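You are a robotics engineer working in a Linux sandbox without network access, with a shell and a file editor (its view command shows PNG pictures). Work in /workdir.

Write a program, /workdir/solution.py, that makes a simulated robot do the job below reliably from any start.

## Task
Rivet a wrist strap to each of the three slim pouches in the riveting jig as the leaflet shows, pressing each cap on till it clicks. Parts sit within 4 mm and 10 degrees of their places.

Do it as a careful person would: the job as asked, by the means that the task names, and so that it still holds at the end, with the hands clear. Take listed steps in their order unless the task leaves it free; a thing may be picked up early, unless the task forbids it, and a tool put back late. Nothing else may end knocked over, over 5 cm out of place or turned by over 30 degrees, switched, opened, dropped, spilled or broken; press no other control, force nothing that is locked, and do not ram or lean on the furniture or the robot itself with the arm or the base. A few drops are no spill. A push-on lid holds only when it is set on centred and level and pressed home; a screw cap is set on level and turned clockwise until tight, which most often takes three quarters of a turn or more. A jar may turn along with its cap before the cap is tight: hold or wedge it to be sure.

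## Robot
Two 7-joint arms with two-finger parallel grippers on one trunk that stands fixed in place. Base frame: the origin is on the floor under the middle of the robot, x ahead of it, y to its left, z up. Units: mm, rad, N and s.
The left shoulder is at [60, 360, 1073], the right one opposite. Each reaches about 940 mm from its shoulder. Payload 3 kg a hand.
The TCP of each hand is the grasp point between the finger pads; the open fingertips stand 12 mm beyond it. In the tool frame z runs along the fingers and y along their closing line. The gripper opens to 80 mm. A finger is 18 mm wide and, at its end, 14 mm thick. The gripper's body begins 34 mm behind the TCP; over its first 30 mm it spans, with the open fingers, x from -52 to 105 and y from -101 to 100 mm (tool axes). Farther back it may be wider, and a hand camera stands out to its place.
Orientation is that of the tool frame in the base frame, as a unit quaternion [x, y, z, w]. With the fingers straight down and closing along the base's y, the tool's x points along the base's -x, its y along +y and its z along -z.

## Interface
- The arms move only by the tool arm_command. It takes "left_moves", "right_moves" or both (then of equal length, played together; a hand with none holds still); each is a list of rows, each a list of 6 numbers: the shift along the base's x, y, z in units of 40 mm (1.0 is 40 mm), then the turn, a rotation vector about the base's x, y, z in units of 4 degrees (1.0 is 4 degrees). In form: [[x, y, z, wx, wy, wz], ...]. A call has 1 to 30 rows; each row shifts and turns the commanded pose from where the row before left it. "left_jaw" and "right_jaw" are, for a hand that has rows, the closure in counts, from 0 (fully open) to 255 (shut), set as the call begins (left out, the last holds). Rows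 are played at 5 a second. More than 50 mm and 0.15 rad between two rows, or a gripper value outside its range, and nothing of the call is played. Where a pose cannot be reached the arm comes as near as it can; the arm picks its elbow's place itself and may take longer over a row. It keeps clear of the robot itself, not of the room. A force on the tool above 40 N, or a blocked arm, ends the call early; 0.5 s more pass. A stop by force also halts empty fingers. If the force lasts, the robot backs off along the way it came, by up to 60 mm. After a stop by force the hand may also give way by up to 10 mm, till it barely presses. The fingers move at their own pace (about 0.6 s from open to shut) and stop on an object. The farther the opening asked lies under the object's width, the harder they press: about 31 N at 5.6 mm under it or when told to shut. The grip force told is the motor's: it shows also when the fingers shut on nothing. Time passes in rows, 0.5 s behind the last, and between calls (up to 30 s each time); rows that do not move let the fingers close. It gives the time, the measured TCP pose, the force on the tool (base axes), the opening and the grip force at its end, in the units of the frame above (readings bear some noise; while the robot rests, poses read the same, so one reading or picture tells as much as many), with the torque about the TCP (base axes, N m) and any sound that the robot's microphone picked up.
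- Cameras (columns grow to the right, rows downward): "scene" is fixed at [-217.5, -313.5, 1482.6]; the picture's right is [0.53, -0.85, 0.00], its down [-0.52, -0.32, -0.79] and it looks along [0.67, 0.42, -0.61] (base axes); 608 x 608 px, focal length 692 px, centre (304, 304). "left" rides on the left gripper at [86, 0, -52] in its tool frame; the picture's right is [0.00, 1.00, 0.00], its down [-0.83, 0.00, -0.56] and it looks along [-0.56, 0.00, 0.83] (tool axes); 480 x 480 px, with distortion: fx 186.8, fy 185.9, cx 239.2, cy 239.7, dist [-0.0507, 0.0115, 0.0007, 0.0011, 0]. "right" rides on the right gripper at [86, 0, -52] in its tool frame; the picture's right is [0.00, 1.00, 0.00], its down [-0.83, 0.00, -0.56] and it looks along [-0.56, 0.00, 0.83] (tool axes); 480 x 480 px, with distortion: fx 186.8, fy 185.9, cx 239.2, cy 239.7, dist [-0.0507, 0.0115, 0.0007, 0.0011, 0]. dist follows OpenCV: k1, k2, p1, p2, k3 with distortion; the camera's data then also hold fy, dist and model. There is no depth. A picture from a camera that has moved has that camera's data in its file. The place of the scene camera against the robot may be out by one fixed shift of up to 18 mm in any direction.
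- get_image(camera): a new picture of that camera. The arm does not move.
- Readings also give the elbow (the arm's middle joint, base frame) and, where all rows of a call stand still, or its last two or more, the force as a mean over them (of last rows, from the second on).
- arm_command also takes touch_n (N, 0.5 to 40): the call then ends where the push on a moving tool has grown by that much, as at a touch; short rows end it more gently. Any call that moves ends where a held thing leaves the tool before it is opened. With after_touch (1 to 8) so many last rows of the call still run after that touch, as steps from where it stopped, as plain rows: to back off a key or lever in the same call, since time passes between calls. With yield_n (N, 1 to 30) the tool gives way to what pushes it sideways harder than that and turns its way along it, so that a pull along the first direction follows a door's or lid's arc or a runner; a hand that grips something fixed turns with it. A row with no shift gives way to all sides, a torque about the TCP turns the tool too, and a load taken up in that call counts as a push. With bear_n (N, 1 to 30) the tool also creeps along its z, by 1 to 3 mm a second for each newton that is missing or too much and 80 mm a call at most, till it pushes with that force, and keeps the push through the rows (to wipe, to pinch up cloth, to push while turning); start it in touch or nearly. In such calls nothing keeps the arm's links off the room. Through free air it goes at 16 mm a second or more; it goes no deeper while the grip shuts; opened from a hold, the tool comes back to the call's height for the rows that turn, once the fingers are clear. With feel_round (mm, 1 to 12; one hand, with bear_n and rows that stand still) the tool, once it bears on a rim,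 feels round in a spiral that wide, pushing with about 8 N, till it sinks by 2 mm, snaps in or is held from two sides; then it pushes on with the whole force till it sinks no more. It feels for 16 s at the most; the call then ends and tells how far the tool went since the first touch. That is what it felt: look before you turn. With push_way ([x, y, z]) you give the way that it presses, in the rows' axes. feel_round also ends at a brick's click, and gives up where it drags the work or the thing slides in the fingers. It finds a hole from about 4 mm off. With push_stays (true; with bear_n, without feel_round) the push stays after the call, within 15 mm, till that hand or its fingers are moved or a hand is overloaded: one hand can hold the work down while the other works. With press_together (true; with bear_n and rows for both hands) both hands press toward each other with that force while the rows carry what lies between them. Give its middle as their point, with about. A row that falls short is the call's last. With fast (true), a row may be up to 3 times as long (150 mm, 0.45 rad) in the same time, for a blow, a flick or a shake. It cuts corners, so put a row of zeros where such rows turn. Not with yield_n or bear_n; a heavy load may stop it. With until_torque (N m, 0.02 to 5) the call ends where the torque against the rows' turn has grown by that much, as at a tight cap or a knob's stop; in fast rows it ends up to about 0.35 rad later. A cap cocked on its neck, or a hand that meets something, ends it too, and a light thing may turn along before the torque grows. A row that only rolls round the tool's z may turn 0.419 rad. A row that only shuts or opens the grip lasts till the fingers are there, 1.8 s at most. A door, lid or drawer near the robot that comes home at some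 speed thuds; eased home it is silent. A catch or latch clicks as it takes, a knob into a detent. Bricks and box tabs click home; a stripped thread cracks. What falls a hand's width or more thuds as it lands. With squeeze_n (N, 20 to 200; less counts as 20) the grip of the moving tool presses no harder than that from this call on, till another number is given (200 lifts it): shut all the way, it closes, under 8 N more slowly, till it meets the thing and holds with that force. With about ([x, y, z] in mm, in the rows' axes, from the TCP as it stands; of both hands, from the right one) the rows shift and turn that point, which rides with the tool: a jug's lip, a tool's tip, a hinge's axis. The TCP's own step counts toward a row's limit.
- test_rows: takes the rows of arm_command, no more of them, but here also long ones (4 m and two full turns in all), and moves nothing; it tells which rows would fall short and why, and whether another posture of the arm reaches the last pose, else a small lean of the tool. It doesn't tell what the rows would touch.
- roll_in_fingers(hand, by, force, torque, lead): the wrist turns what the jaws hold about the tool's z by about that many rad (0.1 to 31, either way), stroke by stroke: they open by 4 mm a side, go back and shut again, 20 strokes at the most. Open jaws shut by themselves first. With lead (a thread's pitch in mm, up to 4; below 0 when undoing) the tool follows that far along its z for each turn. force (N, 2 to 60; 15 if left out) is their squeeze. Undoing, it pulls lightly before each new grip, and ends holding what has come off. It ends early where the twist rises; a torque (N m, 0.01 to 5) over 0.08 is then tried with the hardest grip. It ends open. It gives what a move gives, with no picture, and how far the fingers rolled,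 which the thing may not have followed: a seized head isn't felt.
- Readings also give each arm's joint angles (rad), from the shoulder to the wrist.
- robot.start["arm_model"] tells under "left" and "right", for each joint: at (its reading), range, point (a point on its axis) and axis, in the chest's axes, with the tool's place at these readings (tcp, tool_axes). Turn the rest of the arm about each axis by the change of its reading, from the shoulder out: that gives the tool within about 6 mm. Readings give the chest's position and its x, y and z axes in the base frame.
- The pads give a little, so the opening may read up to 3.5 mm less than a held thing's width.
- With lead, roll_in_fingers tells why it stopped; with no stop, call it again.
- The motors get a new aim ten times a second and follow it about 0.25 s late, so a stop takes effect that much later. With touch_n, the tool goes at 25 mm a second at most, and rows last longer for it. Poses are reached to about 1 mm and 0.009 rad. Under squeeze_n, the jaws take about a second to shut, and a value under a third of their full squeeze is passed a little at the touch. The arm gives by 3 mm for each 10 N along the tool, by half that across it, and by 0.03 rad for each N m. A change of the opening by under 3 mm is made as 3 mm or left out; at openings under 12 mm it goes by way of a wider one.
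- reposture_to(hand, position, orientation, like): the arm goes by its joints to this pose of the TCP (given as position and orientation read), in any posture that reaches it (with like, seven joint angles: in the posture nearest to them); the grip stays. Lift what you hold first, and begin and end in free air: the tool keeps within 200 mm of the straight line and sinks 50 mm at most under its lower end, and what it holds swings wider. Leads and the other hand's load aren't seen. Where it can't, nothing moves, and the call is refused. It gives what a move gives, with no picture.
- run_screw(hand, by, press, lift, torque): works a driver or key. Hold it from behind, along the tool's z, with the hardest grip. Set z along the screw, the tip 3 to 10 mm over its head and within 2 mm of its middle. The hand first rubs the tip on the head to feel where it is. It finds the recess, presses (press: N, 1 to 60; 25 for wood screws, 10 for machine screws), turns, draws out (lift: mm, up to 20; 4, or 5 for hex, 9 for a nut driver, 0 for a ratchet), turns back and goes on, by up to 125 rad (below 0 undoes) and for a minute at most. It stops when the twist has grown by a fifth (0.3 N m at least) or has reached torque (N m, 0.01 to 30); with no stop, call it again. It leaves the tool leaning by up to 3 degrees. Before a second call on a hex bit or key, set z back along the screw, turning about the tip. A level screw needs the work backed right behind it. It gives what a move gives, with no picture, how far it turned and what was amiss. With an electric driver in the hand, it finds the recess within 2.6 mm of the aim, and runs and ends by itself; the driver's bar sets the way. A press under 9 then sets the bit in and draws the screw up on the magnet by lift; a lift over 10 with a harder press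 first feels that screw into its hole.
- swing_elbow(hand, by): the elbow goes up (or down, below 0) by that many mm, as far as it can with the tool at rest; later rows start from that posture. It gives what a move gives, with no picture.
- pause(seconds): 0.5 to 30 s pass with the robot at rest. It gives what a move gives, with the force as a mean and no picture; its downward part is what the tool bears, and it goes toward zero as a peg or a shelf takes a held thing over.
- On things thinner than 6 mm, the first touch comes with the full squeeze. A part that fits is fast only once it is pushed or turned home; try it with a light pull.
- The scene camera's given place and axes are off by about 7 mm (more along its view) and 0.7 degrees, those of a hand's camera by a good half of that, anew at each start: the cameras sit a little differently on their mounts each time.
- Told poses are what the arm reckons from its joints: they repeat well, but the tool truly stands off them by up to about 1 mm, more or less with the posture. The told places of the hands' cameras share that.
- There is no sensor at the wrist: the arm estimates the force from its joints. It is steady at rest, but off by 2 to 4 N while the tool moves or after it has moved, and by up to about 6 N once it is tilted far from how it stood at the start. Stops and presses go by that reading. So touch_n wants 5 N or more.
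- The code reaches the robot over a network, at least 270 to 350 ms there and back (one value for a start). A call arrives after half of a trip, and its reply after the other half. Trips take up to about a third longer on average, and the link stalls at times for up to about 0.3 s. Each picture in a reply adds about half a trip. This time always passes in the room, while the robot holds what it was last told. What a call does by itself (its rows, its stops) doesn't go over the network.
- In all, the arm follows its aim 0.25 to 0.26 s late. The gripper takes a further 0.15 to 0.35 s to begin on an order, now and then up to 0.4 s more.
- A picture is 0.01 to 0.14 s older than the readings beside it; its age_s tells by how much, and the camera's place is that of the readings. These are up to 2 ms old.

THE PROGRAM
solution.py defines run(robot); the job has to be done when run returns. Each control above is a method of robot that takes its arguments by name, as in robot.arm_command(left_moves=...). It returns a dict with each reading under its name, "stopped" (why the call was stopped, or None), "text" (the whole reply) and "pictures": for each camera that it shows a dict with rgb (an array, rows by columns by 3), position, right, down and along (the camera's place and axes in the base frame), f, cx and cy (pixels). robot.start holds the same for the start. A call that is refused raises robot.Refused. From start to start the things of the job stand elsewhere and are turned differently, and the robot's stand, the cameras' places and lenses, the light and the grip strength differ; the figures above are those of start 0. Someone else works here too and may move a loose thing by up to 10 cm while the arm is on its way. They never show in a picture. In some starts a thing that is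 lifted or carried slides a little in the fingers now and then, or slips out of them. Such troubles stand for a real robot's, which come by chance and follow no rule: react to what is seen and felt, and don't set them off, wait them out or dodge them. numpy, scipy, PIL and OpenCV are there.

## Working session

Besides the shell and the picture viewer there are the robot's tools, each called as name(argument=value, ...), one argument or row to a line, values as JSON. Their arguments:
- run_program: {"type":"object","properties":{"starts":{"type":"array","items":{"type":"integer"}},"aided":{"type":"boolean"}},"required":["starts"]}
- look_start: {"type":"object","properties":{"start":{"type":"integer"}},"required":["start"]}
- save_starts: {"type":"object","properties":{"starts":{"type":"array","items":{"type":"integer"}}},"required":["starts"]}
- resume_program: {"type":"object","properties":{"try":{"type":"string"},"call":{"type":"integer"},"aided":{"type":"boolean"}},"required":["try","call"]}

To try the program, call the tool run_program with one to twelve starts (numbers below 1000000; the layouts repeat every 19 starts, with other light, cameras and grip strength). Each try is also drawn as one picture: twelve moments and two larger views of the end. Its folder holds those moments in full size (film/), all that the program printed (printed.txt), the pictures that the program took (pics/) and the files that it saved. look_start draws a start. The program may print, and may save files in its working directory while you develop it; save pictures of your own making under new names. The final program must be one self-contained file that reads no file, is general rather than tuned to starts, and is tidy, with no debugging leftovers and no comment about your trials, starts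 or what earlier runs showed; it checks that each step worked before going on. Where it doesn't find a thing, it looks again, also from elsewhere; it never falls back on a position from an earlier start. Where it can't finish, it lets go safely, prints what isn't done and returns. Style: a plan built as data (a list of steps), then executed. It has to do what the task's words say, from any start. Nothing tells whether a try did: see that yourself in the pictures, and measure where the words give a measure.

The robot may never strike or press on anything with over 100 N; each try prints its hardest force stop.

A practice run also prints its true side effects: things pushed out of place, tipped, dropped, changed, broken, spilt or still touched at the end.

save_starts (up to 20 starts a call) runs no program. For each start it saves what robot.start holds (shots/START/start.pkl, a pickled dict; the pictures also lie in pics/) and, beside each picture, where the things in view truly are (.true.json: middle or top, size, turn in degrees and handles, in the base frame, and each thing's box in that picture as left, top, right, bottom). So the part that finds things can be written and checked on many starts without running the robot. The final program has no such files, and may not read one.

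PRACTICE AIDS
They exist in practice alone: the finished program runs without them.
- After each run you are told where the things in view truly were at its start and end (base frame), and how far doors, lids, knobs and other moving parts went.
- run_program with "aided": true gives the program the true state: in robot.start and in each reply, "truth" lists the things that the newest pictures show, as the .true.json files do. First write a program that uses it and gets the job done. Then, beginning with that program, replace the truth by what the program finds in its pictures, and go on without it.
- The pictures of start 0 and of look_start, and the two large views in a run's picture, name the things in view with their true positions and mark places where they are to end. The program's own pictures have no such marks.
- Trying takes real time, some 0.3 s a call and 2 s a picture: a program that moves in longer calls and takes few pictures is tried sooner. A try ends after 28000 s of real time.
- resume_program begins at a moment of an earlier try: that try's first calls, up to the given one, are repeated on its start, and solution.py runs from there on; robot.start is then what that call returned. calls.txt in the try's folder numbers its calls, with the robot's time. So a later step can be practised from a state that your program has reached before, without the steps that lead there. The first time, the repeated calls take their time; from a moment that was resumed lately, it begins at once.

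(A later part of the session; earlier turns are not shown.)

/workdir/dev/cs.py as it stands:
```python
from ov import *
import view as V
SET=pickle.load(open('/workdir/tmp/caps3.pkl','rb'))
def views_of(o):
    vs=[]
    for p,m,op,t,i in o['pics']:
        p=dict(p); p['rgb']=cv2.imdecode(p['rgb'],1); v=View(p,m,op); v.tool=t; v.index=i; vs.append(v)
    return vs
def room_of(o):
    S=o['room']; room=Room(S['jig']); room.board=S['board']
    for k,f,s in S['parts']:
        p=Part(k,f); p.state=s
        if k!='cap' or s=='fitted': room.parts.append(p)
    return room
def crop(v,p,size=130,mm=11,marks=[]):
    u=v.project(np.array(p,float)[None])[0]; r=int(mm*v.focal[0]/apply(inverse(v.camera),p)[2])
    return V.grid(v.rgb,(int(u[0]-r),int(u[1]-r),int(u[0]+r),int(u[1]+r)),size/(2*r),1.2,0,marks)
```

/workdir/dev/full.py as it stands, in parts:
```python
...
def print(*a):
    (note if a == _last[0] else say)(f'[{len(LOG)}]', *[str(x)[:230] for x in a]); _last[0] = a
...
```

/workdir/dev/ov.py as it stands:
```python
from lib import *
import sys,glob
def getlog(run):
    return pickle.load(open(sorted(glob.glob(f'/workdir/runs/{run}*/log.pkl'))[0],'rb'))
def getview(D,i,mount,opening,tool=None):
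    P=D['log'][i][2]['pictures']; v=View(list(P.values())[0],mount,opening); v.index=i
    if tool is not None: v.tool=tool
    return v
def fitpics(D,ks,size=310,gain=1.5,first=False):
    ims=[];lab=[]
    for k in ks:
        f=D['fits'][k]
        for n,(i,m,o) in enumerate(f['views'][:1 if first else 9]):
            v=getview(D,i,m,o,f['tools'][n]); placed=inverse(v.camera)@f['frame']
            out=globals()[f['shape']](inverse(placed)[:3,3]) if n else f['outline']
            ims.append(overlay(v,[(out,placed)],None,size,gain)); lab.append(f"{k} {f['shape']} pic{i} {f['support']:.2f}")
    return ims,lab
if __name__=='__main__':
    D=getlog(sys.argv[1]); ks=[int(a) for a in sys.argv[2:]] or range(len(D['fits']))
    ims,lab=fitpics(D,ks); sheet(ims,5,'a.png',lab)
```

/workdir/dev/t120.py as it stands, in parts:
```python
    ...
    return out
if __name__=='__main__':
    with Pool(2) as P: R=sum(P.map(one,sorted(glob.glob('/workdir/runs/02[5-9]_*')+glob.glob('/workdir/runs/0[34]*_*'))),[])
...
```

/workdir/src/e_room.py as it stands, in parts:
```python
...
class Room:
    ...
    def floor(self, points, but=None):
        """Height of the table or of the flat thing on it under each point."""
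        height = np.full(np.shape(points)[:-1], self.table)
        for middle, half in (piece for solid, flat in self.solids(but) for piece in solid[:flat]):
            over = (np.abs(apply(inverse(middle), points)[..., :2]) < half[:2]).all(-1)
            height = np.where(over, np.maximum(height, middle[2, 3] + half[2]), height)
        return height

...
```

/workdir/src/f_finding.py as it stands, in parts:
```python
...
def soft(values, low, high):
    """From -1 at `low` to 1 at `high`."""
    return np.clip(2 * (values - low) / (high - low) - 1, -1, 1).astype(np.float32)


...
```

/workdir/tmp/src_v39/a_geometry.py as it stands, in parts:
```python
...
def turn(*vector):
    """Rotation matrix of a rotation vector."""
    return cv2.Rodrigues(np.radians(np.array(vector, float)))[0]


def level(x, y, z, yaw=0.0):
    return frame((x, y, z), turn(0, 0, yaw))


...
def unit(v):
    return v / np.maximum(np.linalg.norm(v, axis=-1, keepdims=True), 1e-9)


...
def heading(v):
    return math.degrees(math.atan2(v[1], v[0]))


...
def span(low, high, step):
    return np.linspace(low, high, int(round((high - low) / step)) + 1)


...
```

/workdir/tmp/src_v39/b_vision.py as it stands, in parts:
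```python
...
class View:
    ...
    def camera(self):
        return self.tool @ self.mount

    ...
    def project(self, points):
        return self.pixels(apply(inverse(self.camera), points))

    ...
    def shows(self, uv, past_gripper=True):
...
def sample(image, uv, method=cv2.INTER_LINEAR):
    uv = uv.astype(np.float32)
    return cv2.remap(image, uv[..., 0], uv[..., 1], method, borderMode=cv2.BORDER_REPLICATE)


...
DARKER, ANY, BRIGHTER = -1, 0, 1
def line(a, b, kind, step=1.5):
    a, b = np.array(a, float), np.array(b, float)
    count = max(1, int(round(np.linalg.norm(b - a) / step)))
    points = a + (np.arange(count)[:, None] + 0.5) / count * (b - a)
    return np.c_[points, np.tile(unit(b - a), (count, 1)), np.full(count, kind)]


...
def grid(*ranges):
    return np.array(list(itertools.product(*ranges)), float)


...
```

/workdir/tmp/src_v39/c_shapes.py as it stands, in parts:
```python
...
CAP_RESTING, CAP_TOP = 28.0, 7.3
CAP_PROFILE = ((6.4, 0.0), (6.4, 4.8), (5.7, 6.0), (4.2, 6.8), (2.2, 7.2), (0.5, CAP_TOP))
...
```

View /workdir/tmp/a.png

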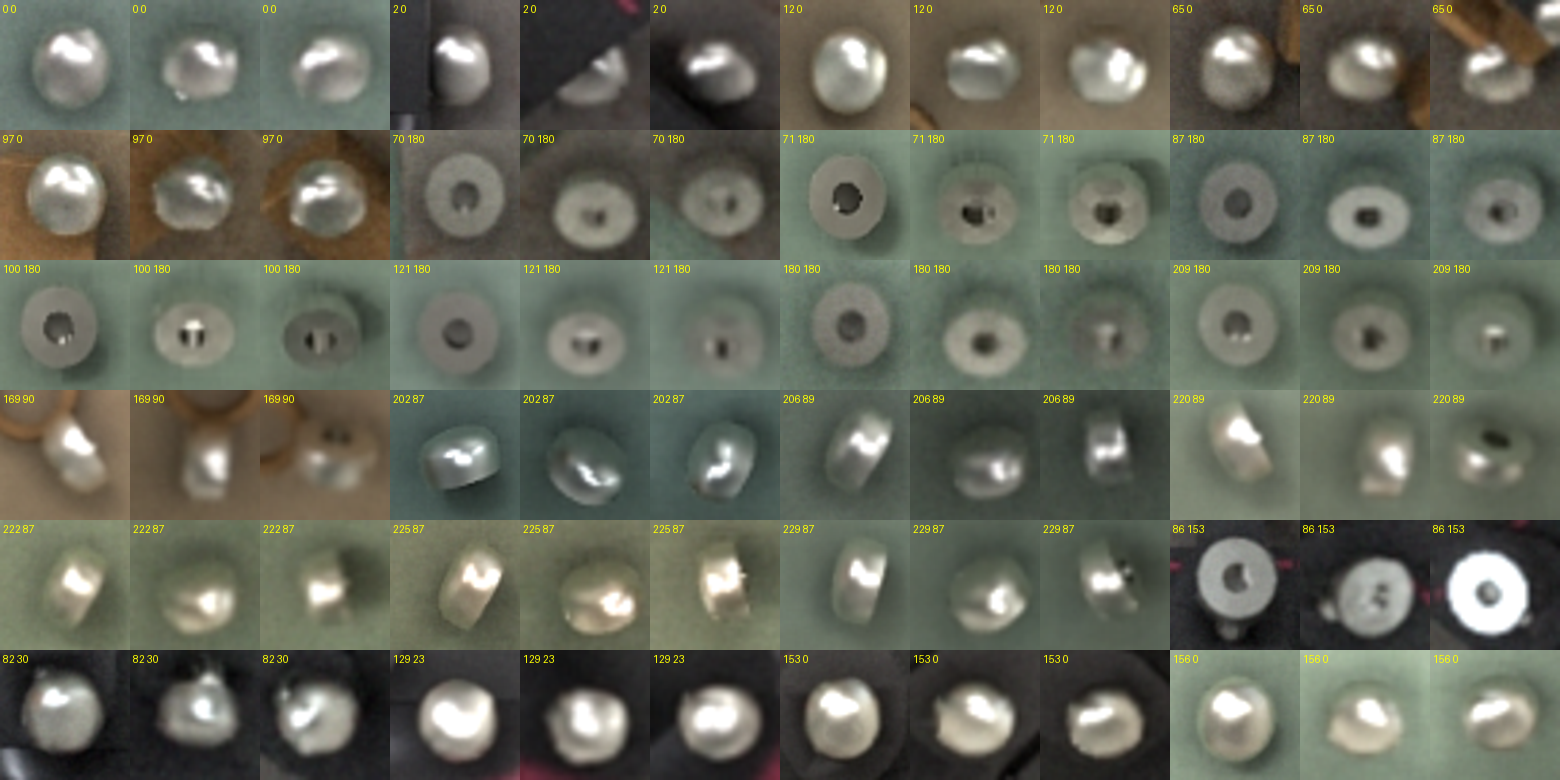

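```bash
cd /workdir/dev && cat > t122.py <<'E'
from cs import *
import time
from multiprocessing import Pool
CELL=0.5; MID=3.4
def cap_skin():
    path=np.array([(0,0),*CAP_PROFILE,(0,CAP_TOP)],float)
    rows=np.vstack([line((a[0],0,a[1]),(b[0],0,b[1]),ANY,0.3) for a,b in zip(path,path[1:])])
    spins=np.array([turn(0,0,a) for a in span(0,357.5,2.5)])
    points=(spins@(rows[:,:3]-(0,0,MID)).T).swapaxes(1,2).reshape(-1,3)
    normals=(spins@(rows[:,[5,4,3]]*(1,1,-1)).T).swapaxes(1,2).reshape(-1,3)
    return points,normals
PTS,NRM=cap_skin()
PAR=dict(lo=-0.1,hi=0.25,hole=-1.0,chroma=0.07,light=0.3,half=10,blur=1.0,dark=(0.2,0.6),pen=0.012,kd=13)
def look(axes,screen):
    P=PAR
    points,normals=PTS@axes.T,NRM@axes.T
    toward=screen[:,2]; cos=normals@toward
    up=2*cos*normals[:,2]-toward[2]
    value=np.where((PTS[:,2]<0.01-MID)&(np.hypot(PTS[:,0],PTS[:,1])<2.2),P['hole'],(soft(up,P['lo'],P['hi'])+1)/2)
    n=int(P['half']/CELL); cells=np.round(points[cos>0]@screen[:,:2]/CELL).astype(int)+n
    image=np.zeros((2*n+1,2*n+1),np.float32); image[cells[:,1],cells[:,0]]=value[cos>0]
    return cv2.GaussianBlur(image,(0,0),P['blur'])
def patch(view,place,screen,reach=24):
    P=PAR
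    steps=span(-reach,reach,CELL); plane=place+steps[None,:,None]*screen[:,0]+steps[:,None,None]*screen[:,1]
    uv=view.project(plane); logs=np.log(sample(view.smooth,uv)+4); shown=view.shows(uv)
    n=len(steps)//2; 
    diff=logs-np.median(logs[n-26:n+27,n-26:n+27].reshape(-1,3),0); light=diff.mean(-1)
    steel=np.tanh(np.linalg.norm(diff-light[...,None],axis=-1)/P['chroma']+np.maximum(light,0)/P['light'])
    dark=(soft(cv2.morphologyEx(light,cv2.MORPH_BLACKHAT,np.ones((P['kd'],P['kd']),np.uint8)),*P['dark'])+1)/2
    return ((steel*(1-dark)-dark)*shown).astype(np.float32)
POSES=[(turn(0,0,0),MID),(turn(180,0,0),CAP_TOP-MID)]+[(turn(0,0,a)@turn(0,90,0),6.4) for a in span(0,350,10)]
def match(views,guess):
    P=PAR
    shifts=grid(span(-9,9,0.5),span(-9,9,0.5),span(-10,14,1)); centre=guess[:3,3]+(0,0,5)
    total=np.zeros((len(POSES),len(shifts)))
    for view in views:
        eye=view.camera[:3,3]; toward=unit(eye-centre); right=unit(np.cross((0.001,0.002,1),toward)); screen=np.c_[right,np.cross(toward,right),toward]
        feat=patch(view,centre,screen)
        for k,(axes,height) in enumerate(POSES):
            m=cv2.matchTemplate(feat,look(axes,screen),cv2.TM_CCOEFF_NORMED)
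            local=(guess[:3,3]+shifts+(0,0,height)-centre)@screen
            uv=local[:,:2]/(1-local[:,2:]/np.linalg.norm(eye-centre))/CELL+len(m)//2
            total[k]+=sample(m,uv.reshape(-1,25,2)).ravel()/len(views)
    total-=P['pen']*np.minimum(np.abs(shifts[:,2]),4)
    res=[]
    for sel in ([0],[1],range(2,len(POSES))):
        sel=list(sel); k,j=np.unravel_index(total[sel].argmax(),total[sel].shape); k=sel[k]
        res.append((total[k,j],guess[:3,3]+shifts[j]+(0,0,POSES[k][1]),heading(POSES[k][0][:,2])))
    return res
def one(k):
    o=SET[k]; vs=views_of(o); room=room_of(o)
    g=o['guess'].copy(); g[2]=room.floor(g)
    return match(vs,level(*g))
def evaluate(ks,show=True):
    with Pool(2) as P: R=P.map(one,ks)
    bad=0; margins=[]
    for k,res in zip(ks,R):
        o=SET[k]; t=o['true']; c=int(np.argmax([r[0] for r in res])); s=np.array([r[0] for r in res])
        if t:
            tc=0 if t['tilt']<45 else 1 if t['tilt']>135 else 2
            mg=s[tc]-np.delete(s,tc).max(); margins.append((tc,mg,s[tc])); err=res[c][1]-t['centre']
            if show and (mg<0.04 or tc==2 or np.abs(err).max()>2.5 or s.max()<0.6): print(k,'tilt',t['tilt'],'got',c,s.round(2),'err',err.round(1),'az',round(res[2][2]),'yaw',t['yaw'],'old',o['lean'],round(o['sup'],2))
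        elif show and (s.max()>0.55 or o['sup']>0.5): print(k,o['run'],'F' if o['aided'] else '?',o['guess'].round(),'got',c,s.round(2),res[c][1].round(1),round(res[2][2]),'old',o['lean'],round(o['sup'],2))
    M=np.array(margins)
    print(' | '.join(f"{c}: margin {np.percentile(M[M[:,0]==c,1],[0,10,50]).round(2)} score {np.percentile(M[M[:,0]==c,2],[0,10,50]).round(2)}" for c in range(3)))
if __name__=='__main__':
    t0=time.time(); evaluate(range(len(SET))); print(time.time()-t0)
E
python t122.py | sed 's/  */ /g' | cut -c1-140
```

```text
2 tilt 0 got 0 [0.41 0.19 0.37] err [-0.4 1. -1.2] az 130 yaw -64.0 old 5 0.56
5 028_start89 F [ 346. -113. 740.] got 2 [0.65 0.27 0.73] [ 344. -114.8 737.7] 170 old 1 0.16
6 tilt 0 got 2 [0.29 0.17 0.34] err [-1. -3.4 -3.3] az -110 yaw -92.0 old 12 0.52
9 028_start89 F [587. 55. 772.] got 2 [0.17 0.17 0.28] [585.5 59.9 779.7] -20 old 116 0.51
10 028_start89 F [606. 49. 772.] got 2 [0.24 0.29 0.36] [613. 48.4 778.7] 180 old 2 0.58
13 tilt 0 got 2 [0.29 0.14 0.37] err [-0.5 -3.4 -3.3] az -100 yaw -92.0 old 13 0.48
14 028_start89 F [596. 60. 772.] got 2 [0.32 0.31 0.35] [605.5 50.9 778.7] 180 old 10 0.64
17 028_start90 F [295. -63. 740.] got 2 [0.72 0.34 0.81] [292.7 -64.8 736.5] 170 old 95 0.13
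19 028_start90 F [566. 276. 740.] got 2 [0.33 0.36 0.42] [575.5 285.4 744.5] 180 old 8 0.68
22 029_start105 ? [615. -45. 740.] got 0 [0.87 0.68 0.65] [613.6 -45.5 743.8] 180 old 9 0.78
23 029_start108 ? [ 602. -190. 759.] got 2 [0.3 0.18 0.42] [ 595.1 -191.7 745.4] -80 old 90 0.56
24 029_start108 ? [ 601. -240. 759.] got 2 [0.27 0.2 0.38] [ 593. -241.2 745.4] -70 old 90 0.52
25 029_start108 ? [ 669. -190. 740.] got 2 [0.28 0.24 0.33] [ 677.5 -198.4 751.4] 0 old 153 0.54
27 029_start108 ? [611. 80. 750.] got 2 [0.21 0.22 0.35] [611.8 73. 756.4] 0 old 0 0.71
29 029_start108 ? [ 664. -182. 740.] got 0 [0.37 0.3 0.35] [ 655. -185.9 757.4] -70 old 89 0.65
30 029_start108 ? [ 661. -239. 740.] got 0 [0.53 0.48 0.49] [ 665.7 -230.4 743.4] -150 old 0 0.8
31 029_start108 ? [ 660. -281. 740.] got 0 [0.37 0.31 0.36] [ 664.3 -290.4 733.4] -90 old 103 0.63
32 029_start108 ? [403. 525. 740.] got 2 [0.55 0.24 0.68] [405.1 525.4 736.4] 0 old 1 0.16
34 029_start108 ? [ 660. -302. 740.] got 2 [0.29 0.3 0.34] [ 668.8 -293.4 752.4] 170 old 3 0.62
35 029_start108 ? [ 346. -114. 740.] got 2 [0.6 0.3 0.71] [ 343.3 -114.7 736.4] 170 old 2 0.13
38 029_start108 ? [597. 62. 772.] got 2 [0.35 0.32 0.36] [606.4 71. 778.4] 180 old 8 0.65
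41 029_start108 ? [ 660. -220. 740.] got 2 [0.38 0.24 0.42] [ 659.6 -228.9 746.4] 140 old 0 0.51
42 029_start108 ? [597. 56. 772.] got 2 [0.28 0.29 0.36] [606.4 65. 778.4] 180 old 5 0.63
43 029_start108 ? [599. 78. 772.] got 2 [0.33 0.27 0.33] [607.8 87.4 778.4] 180 old 142 0.69
44 029_start108 ? [599. 86. 772.] got 2 [0.32 0.29 0.35] [607.8 95. 778.4] 180 old 143 0.64
45 029_start108 ? [575. 0. 772.] got 2 [0.16 0.14 0.19] [582.5 -4.1 789.4] 0 old 10 0.65
46 029_start108 ? [583. -5. 780.] got 2 [0.18 0.17 0.22] [591.8 -14.4 780.4] -10 old 3 0.52
48 029_start108 ? [ 664. -316. 740.] got 2 [0.29 0.27 0.3 ] [ 673.4 -306.9 749.4] 170 old 149 0.55
52 029_start108 ? [594. 155. 772.] got 2 [0.31 0.26 0.32] [600.6 153.4 778.4] 180 old 8 0.56
53 029_start108 ? [475. 73. 768.] got 2 [0.18 0.12 0.25] [474.1 72. 762.4] 30 old 95 0.52
55 029_start108 ? [610. -52. 750.] got 2 [0.33 0.3 0.42] [600.7 -51. 754.4] -60 old 0 0.59
56 tilt 0 got 0 [0.83 0.7 0.63] err [-2.6 -0.8 -0.8] az -130 yaw -90.0 old 7 0.86
59 032_start101 F [599. -89. 749.] got 0 [0.72 0.41 0.65] [600.9 -88.2 752.2] -130 old 3 0.0
60 032_start101 F [ 601. -139. 749.] got 2 [0.64 0.44 0.64] [ 600.4 -140.7 755.2] -90 old 2 0.0
64 032_start101 F [ 601. -188. 749.] got 0 [0.77 0.45 0.71] [ 600.9 -188.2 754.2] 140 old 5 0.0
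65 tilt 0 got 0 [0.51 0.36 0.38] err [-0.3 -0.9 -0.6] az -120 yaw -127.0 old 8 0.78
70 tilt 180 got 1 [0.33 0.59 0.26] err [-0.7 1.3 -0.1] az 140 yaw 132.0 old 3 0.99
78 032_start108 F [ 603. -239. 749.] got 2 [0.62 0.35 0.63] [ 601.8 -238.9 752.4] 130 old 3 0.0
79 032_start108 F [ 603. -188. 749.] got 0 [0.71 0.41 0.6 ] [ 602.2 -189.4 752.4] -130 old 7 0.0
82 tilt 30 got 0 [0.57 0.48 0.4 ] err [-0.6 -0.7 -3. ] az 140 yaw -86.0 old 1 0.8
86 tilt 153 got 1 [0.33 0.53 0.38] err [-2.1 -0.2 0.5] az -50 yaw 68.0 old 152 0.7
94 032_start83 F [ 609. -222. 750.] got 0 [0.69 0.37 0.63] [ 609.9 -221.4 753. ] -100 old 3 0.0
97 tilt 0 got 0 [0.38 0.32 0.34] err [-1.1 0.6 -1.5] az -80 yaw -21.0 old 5 0.75
105 032_start85 F [ 625. -125. 749.] got 2 [0.6 0.37 0.66] [ 625.2 -124.4 753.5] 100 old 3 0.0
106 032_start85 F [ 619. -174. 749.] got 0 [0.68 0.39 0.66] [ 619.9 -173.9 755.5] -140 old 2 0.0
110 032_start85 F [ 615. -224. 749.] got 0 [0.68 0.39 0.68] [ 615. -224.4 755.5] -80 old 1 0.0
114 032_start86 F [396. -12. 741.] got 2 [0.45 0.27 0.58] [394.1 -14.8 737. ] 150 old 1 0.0
119 032_start86 F [ 653. -164. 750.] got 2 [0.61 0.4 0.66] [ 652.7 -164.3 754. ] 100 old 1 0.0
126 032_start86 F [ 640. -212. 750.] got 2 [0.66 0.45 0.66] [ 639.4 -211.9 753. ] 120 old 6 0.0
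127 tilt 180 got 0 [0.8 0.77 0.55] err [0.7 0.1 1. ] az 110 yaw -48.0 old 1 0.0
129 tilt 23 got 0 [0.53 0.46 0.38] err [ 0.1 0. -2. ] az 180 yaw -73.0 old 6 0.85
130 tilt 22 got 0 [0.57 0.49 0.4 ] err [-0.5 0.7 -2. ] az -170 yaw -71.0 old 5 0.83
131 tilt 23 got 0 [0.58 0.5 0.41] err [-0.7 0.9 -2. ] az 150 yaw -71.0 old 8 0.83
138 032_start88 F [517. 6. 749.] got 0 [0.7 0.47 0.68] [517.4 6.2 754.5] -140 old 4 0.0
139 032_start88 F [533. -42. 749.] got 0 [0.76 0.47 0.68] [532.7 -41.2 753.5] 90 old 2 0.0
141 032_start88 F [546. -90. 749.] got 0 [0.79 0.49 0.69] [547.4 -89.1 752.5] -140 old 1 0.0
146 tilt 24 got 0 [0.56 0.48 0.4 ] err [ 0.3 0.5 -2. ] az -170 yaw -70.0 old 4 0.81
148 tilt 24 got 0 [0.55 0.47 0.39] err [ 0.3 -0.3 -2. ] az -170 yaw -70.0 old 6 0.87
149 tilt 12 got 0 [0.55 0.47 0.39] err [ 0. 0.5 -1. ] az -150 yaw -67.0 old 4 0.82
152 tilt 8 got 0 [0.5 0.41 0.34] err [-0.7 0.1 -0.5] az 150 yaw -117.0 old 5 0.82
164 032_start91 F [ 465. -167. 749.] got 2 [0.62 0.31 0.68] [ 464.4 -165.3 755.5] 140 old 3 0.0
165 032_start91 F [ 475. -118. 749.] got 2 [0.57 0.26 0.66] [ 476.2 -117.8 754.5] -60 old 2 0.0
167 032_start91 F [487. -70. 749.] got 0 [0.65 0.38 0.64] [487.6 -68.7 754.5] 160 old 2 0.0
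169 tilt 90 got 2 [0.56 0.35 0.61] err [-0.4 2.3 0.5] az 130 yaw -143.0 old 6 0.55
171 032_start92 F [463. 4. 749.] got 0 [0.72 0.4 0.72] [462.5 3.4 753.5] -130 old 4 0.0
172 032_start92 F [469. -46. 749.] got 2 [0.66 0.33 0.68] [467.6 -46.6 755.5] -130 old 2 0.0
174 tilt 90 got 2 [0.58 0.34 0.63] err [-0.4 2.3 0.5] az 130 yaw -143.0 old 5 0.51
186 tilt 180 got 1 [0.74 0.75 0.53] err [-0.7 1.5 -0.1] az 120 yaw 98.0 old 179 0.65
197 tilt 180 got 0 [0.77 0.74 0.51] err [0.3 0.5 0.4] az -160 yaw 110.0 old 177 0.64
199 tilt 180 got 0 [0.76 0.75 0.51] err [0.1 0.1 0.4] az -140 yaw 141.0 old 3 0.0
201 tilt 180 got 1 [0.73 0.76 0.49] err [ 0.4 1. -0.1] az 120 yaw 174.0 old 178 0.65
202 tilt 87 got 2 [0.73 0.46 0.74] err [-1.1 0.4 0.6] az -170 yaw -69.0 old 4 0.45
203 tilt 87 got 2 [0.73 0.46 0.74] err [-0.6 0.4 0.6] az -170 yaw -69.0 old 91 0.46
204 tilt 87 got 2 [0.71 0.43 0.72] err [-0.9 0.4 0.6] az -170 yaw -69.0 old 98 0.5
205 tilt 87 got 2 [0.68 0.4 0.68] err [-0.9 0.4 0.6] az -170 yaw -69.0 old 89 0.69
206 tilt 89 got 2 [0.79 0.47 0.8 ] err [-3.3 1.4 0.6] az -140 yaw -29.0 old 93 0.66
209 tilt 180 got 2 [0.51 0.37 0.52] err [-1.4 3.6 1.6] az 110 yaw 127.0 old 9 0.0
210 tilt 180 got 1 [0.17 0.33 0.26] err [-3.1 1.5 14.1] az -110 yaw 127.0 old 1 0.0
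211 034_start1 F [ 487. -233. 740.] got 0 [0.82 0.59 0.66] [ 487. -233.2 742.6] -150 old 3 0.58
212 034_start1 F [ 438. -215. 740.] got 0 [0.8 0.57 0.66] [ 437.6 -215.9 741.6] 160 old 2 0.75
213 034_start10 F [ 416. -227. 740.] got 0 [0.85 0.59 0.66] [ 415.1 -227.6 741.6] -140 old 3 0.0
214 034_start10 F [394. -19. 740.] got 2 [0.73 0.33 0.81] [392.1 -15.2 737.6] 170 old 1 0.0
219 034_start10 F [ 675. -194. 749.] got 0 [0.68 0.39 0.66] [ 674. -193.4 754.6] -130 old 3 0.0
220 tilt 89 got 2 [0.63 0.41 0.76] err [-2.2 0.4 0.6] az -60 yaw -149.0 old 87 0.51
221 tilt 89 got 2 [0.63 0.39 0.76] err [-1.7 0.9 0.6] az -60 yaw -149.0 old 101 0.51
222 tilt 87 got 2 [0.78 0.45 0.81] err [-1.8 0.6 0.7] az -140 yaw -24.0 old 96 0.57
225 tilt 87 got 2 [0.78 0.48 0.79] err [-2.3 2. 0.5] az -140 yaw 143.0 old 93 0.57
229 tilt 87 got 0 [0.8 0.49 0.78] err [-1. 2. 0.4] az -120 yaw -10.0 old 95 0.62
232 036_start124 ? [ 674. -122. 750.] got 0 [0.66 0.49 0.53] [ 673.5 -123.5 752.9] -110 old 9 0.75
233 036_start124 ? [621. -58. 741.] got 0 [0.88 0.69 0.67] [621.6 -57.6 743.9] 180 old 5 0.75
234 043_start149 ? [463. -64. 749.] got 1 [0.67 0.76 0.53] [460.8 -64.5 752.9] 110 old 178 0.81
235 043_start149 ? [ 328. -198. 741.] got 2 [0.66 0.39 0.78] [ 326.2 -197.8 746.4] -20 old 8 0.54
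236 043_start149 ? [318. 65. 740.] got 2 [0.61 0.28 0.76] [317. 63.9 746.4] -20 old 102 0.72
238 043_start149 ? [469. -45. 749.] got 2 [0.68 0.4 0.71] [468.7 -45. 753.4] -100 old 2 0.0
240 043_start149 ? [463. 5. 749.] got 2 [0.68 0.45 0.7 ] [462.6 4.5 753.4] -80 old 1 0.0
241 043_start149 ? [475. -94. 749.] got 0 [0.73 0.45 0.71] [474.8 -94. 755.4] 140 old 3 0.0
243 043_start154 ? [ 370. -215. 749.] got 0 [0.77 0.58 0.53] [ 370.1 -214.5 752.5] 170 old 9 0.84
0: margin [-0.07 0.07 0.2 ] score [0.29 0.51 0.86] | 1: margin [-0.15 0.02 0.13] score [0.33 0.64 0.77] | 2: margin [-0.02 0.01 0.02] score 
23.46069097518921
```

```bash
cd /workdir && wc -l solution.py src/*.py && ls runs | tail -5 && cat dev/t122.py && cat dev/cs.py
```

```text
  2120 solution.py
    92 src/a_geometry.py
   269 src/b_vision.py
   193 src/c_shapes.py
   185 src/d_hand.py
   270 src/e_room.py
   321 src/f_finding.py
   219 src/g_grips.py
   527 src/h_job.py
    55 src/y_plan.py
  4251 total
043_start155
043_start156
043_start157
043_start158
043_start159
from cs import *
import time
from multiprocessing import Pool
CELL=0.5; MID=3.4
def cap_skin():
    path=np.array([(0,0),*CAP_PROFILE,(0,CAP_TOP)],float)
    rows=np.vstack([line((a[0],0,a[1]),(b[0],0,b[1]),ANY,0.3) for a,b in zip(path,path[1:])])
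    spins=np.array([turn(0,0,a) for a in span(0,357.5,2.5)])
    points=(spins@(rows[:,:3]-(0,0,MID)).T).swapaxes(1,2).reshape(-1,3)
    normals=(spins@(rows[:,[5,4,3]]*(1,1,-1)).T).swapaxes(1,2).reshape(-1,3)
    return points,normals
PTS,NRM=cap_skin()
PAR=dict(lo=-0.1,hi=0.25,hole=-1.0,chroma=0.07,light=0.3,half=10,blur=1.0,dark=(0.2,0.6),pen=0.012,kd=13)
def look(axes,screen):
    P=PAR
    points,normals=PTS@axes.T,NRM@axes.T
    toward=screen[:,2]; cos=normals@toward
    up=2*cos*normals[:,2]-toward[2]
    value=np.where((PTS[:,2]<0.01-MID)&(np.hypot(PTS[:,0],PTS[:,1])<2.2),P['hole'],(soft(up,P['lo'],P['hi'])+1)/2)
    n=int(P['half']/CELL); cells=np.round(points[cos>0]@screen[:,:2]/CELL).astype(int)+n
    image=np.zeros((2*n+1,2*n+1),np.float32); image[cells[:,1],cells[:,0]]=value[cos>0]
    return cv2.GaussianBlur(image,(0,0),P['blur'])
def patch(view,place,screen,reach=24):
    P=PAR
    steps=span(-reach,reach,CELL); plane=place+steps[None,:,None]*screen[:,0]+steps[:,None,None]*screen[:,1]
    uv=view.project(plane); logs=np.log(sample(view.smooth,uv)+4); shown=view.shows(uv)
    n=len(steps)//2; 
    diff=logs-np.median(logs[n-26:n+27,n-26:n+27].reshape(-1,3),0); light=diff.mean(-1)
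    steel=np.tanh(np.linalg.norm(diff-light[...,None],axis=-1)/P['chroma']+np.maximum(light,0)/P['light'])
    dark=(soft(cv2.morphologyEx(light,cv2.MORPH_BLACKHAT,np.ones((P['kd'],P['kd']),np.uint8)),*P['dark'])+1)/2
    return ((steel*(1-dark)-dark)*shown).astype(np.float32)
POSES=[(turn(0,0,0),MID),(turn(180,0,0),CAP_TOP-MID)]+[(turn(0,0,a)@turn(0,90,0),6.4) for a in span(0,350,10)]
def match(views,guess):
    P=PAR
    shifts=grid(span(-9,9,0.5),span(-9,9,0.5),span(-10,14,1)); centre=guess[:3,3]+(0,0,5)
    total=np.zeros((len(POSES),len(shifts)))
    for view in views:
        eye=view.camera[:3,3]; toward=unit(eye-centre); right=unit(np.cross((0.001,0.002,1),toward)); screen=np.c_[right,np.cross(toward,right),toward]
        feat=patch(view,centre,screen)
        for k,(axes,height) in enumerate(POSES):
            m=cv2.matchTemplate(feat,look(axes,screen),cv2.TM_CCOEFF_NORMED)
            local=(guess[:3,3]+shifts+(0,0,height)-centre)@screen
            uv=local[:,:2]/(1-local[:,2:]/np.linalg.norm(eye-centre))/CELL+len(m)//2
            total[k]+=sample(m,uv.reshape(-1,25,2)).ravel()/len(views)
    total-=P['pen']*np.minimum(np.abs(shifts[:,2]),4)
    res=[]
    for sel in ([0],[1],range(2,len(POSES))):
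        sel=list(sel); k,j=np.unravel_index(total[sel].argmax(),total[sel].shape); k=sel[k]
        res.append((total[k,j],guess[:3,3]+shifts[j]+(0,0,POSES[k][1]),heading(POSES[k][0][:,2])))
    return res
def one(k):
    o=SET[k]; vs=views_of(o); room=room_of(o)
    g=o['guess'].copy(); g[2]=room.floor(g)
    return match(vs,level(*g))
def evaluate(ks,show=True):
    with Pool(2) as P: R=P.map(one,ks)
    bad=0; margins=[]
    for k,res in zip(ks,R):
        o=SET[k]; t=o['true']; c=int(np.argmax([r[0] for r in res])); s=np.array([r[0] for r in res])
        if t:
            tc=0 if t['tilt']<45 else 1 if t['tilt']>135 else 2
            mg=s[tc]-np.delete(s,tc).max(); margins.append((tc,mg,s[tc])); err=res[c][1]-t['centre']
            if show and (mg<0.04 or tc==2 or np.abs(err).max()>2.5 or s.max()<0.6): print(k,'tilt',t['tilt'],'got',c,s.round(2),'err',err.round(1),'az',round(res[2][2]),'yaw',t['yaw'],'old',o['lean'],round(o['sup'],2))
        elif show and (s.max()>0.55 or o['sup']>0.5): print(k,o['run'],'F' if o['aided'] else '?',o['guess'].round(),'got',c,s.round(2),res[c][1].round(1),round(res[2][2]),'old',o['lean'],round(o['sup'],2))
    M=np.array(margins)
    print(' | '.join(f"{c}: margin {np.percentile(M[M[:,0]==c,1],[0,10,50]).round(2)} score {np.percentile(M[M[:,0]==c,2],[0,10,50]).round(2)}" for c in range(3)))
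if __name__=='__main__':
    t0=time.time(); evaluate(range(len(SET))); print(time.time()-t0)
from ov import *
import view as V
SET=pickle.load(open('/workdir/tmp/caps3.pkl','rb'))
def views_of(o):
    vs=[]
    for p,m,op,t,i in o['pics']:
        p=dict(p); p['rgb']=cv2.imdecode(p['rgb'],1); v=View(p,m,op); v.tool=t; v.index=i; vs.append(v)
    return vs
def room_of(o):
    S=o['room']; room=Room(S['jig']); room.board=S['board']
    for k,f,s in S['parts']:
        p=Part(k,f); p.state=s
        if k!='cap' or s=='fitted': room.parts.append(p)
    return room
def crop(v,p,size=130,mm=11,marks=[]):
    u=v.project(np.array(p,float)[None])[0]; r=int(mm*v.focal[0]/apply(inverse(v.camera),p)[2])
    return V.grid(v.rgb,(int(u[0]-r),int(u[1]-r),int(u[0]+r),int(u[1]+r)),size/(2*r),1.2,0,marks)
```

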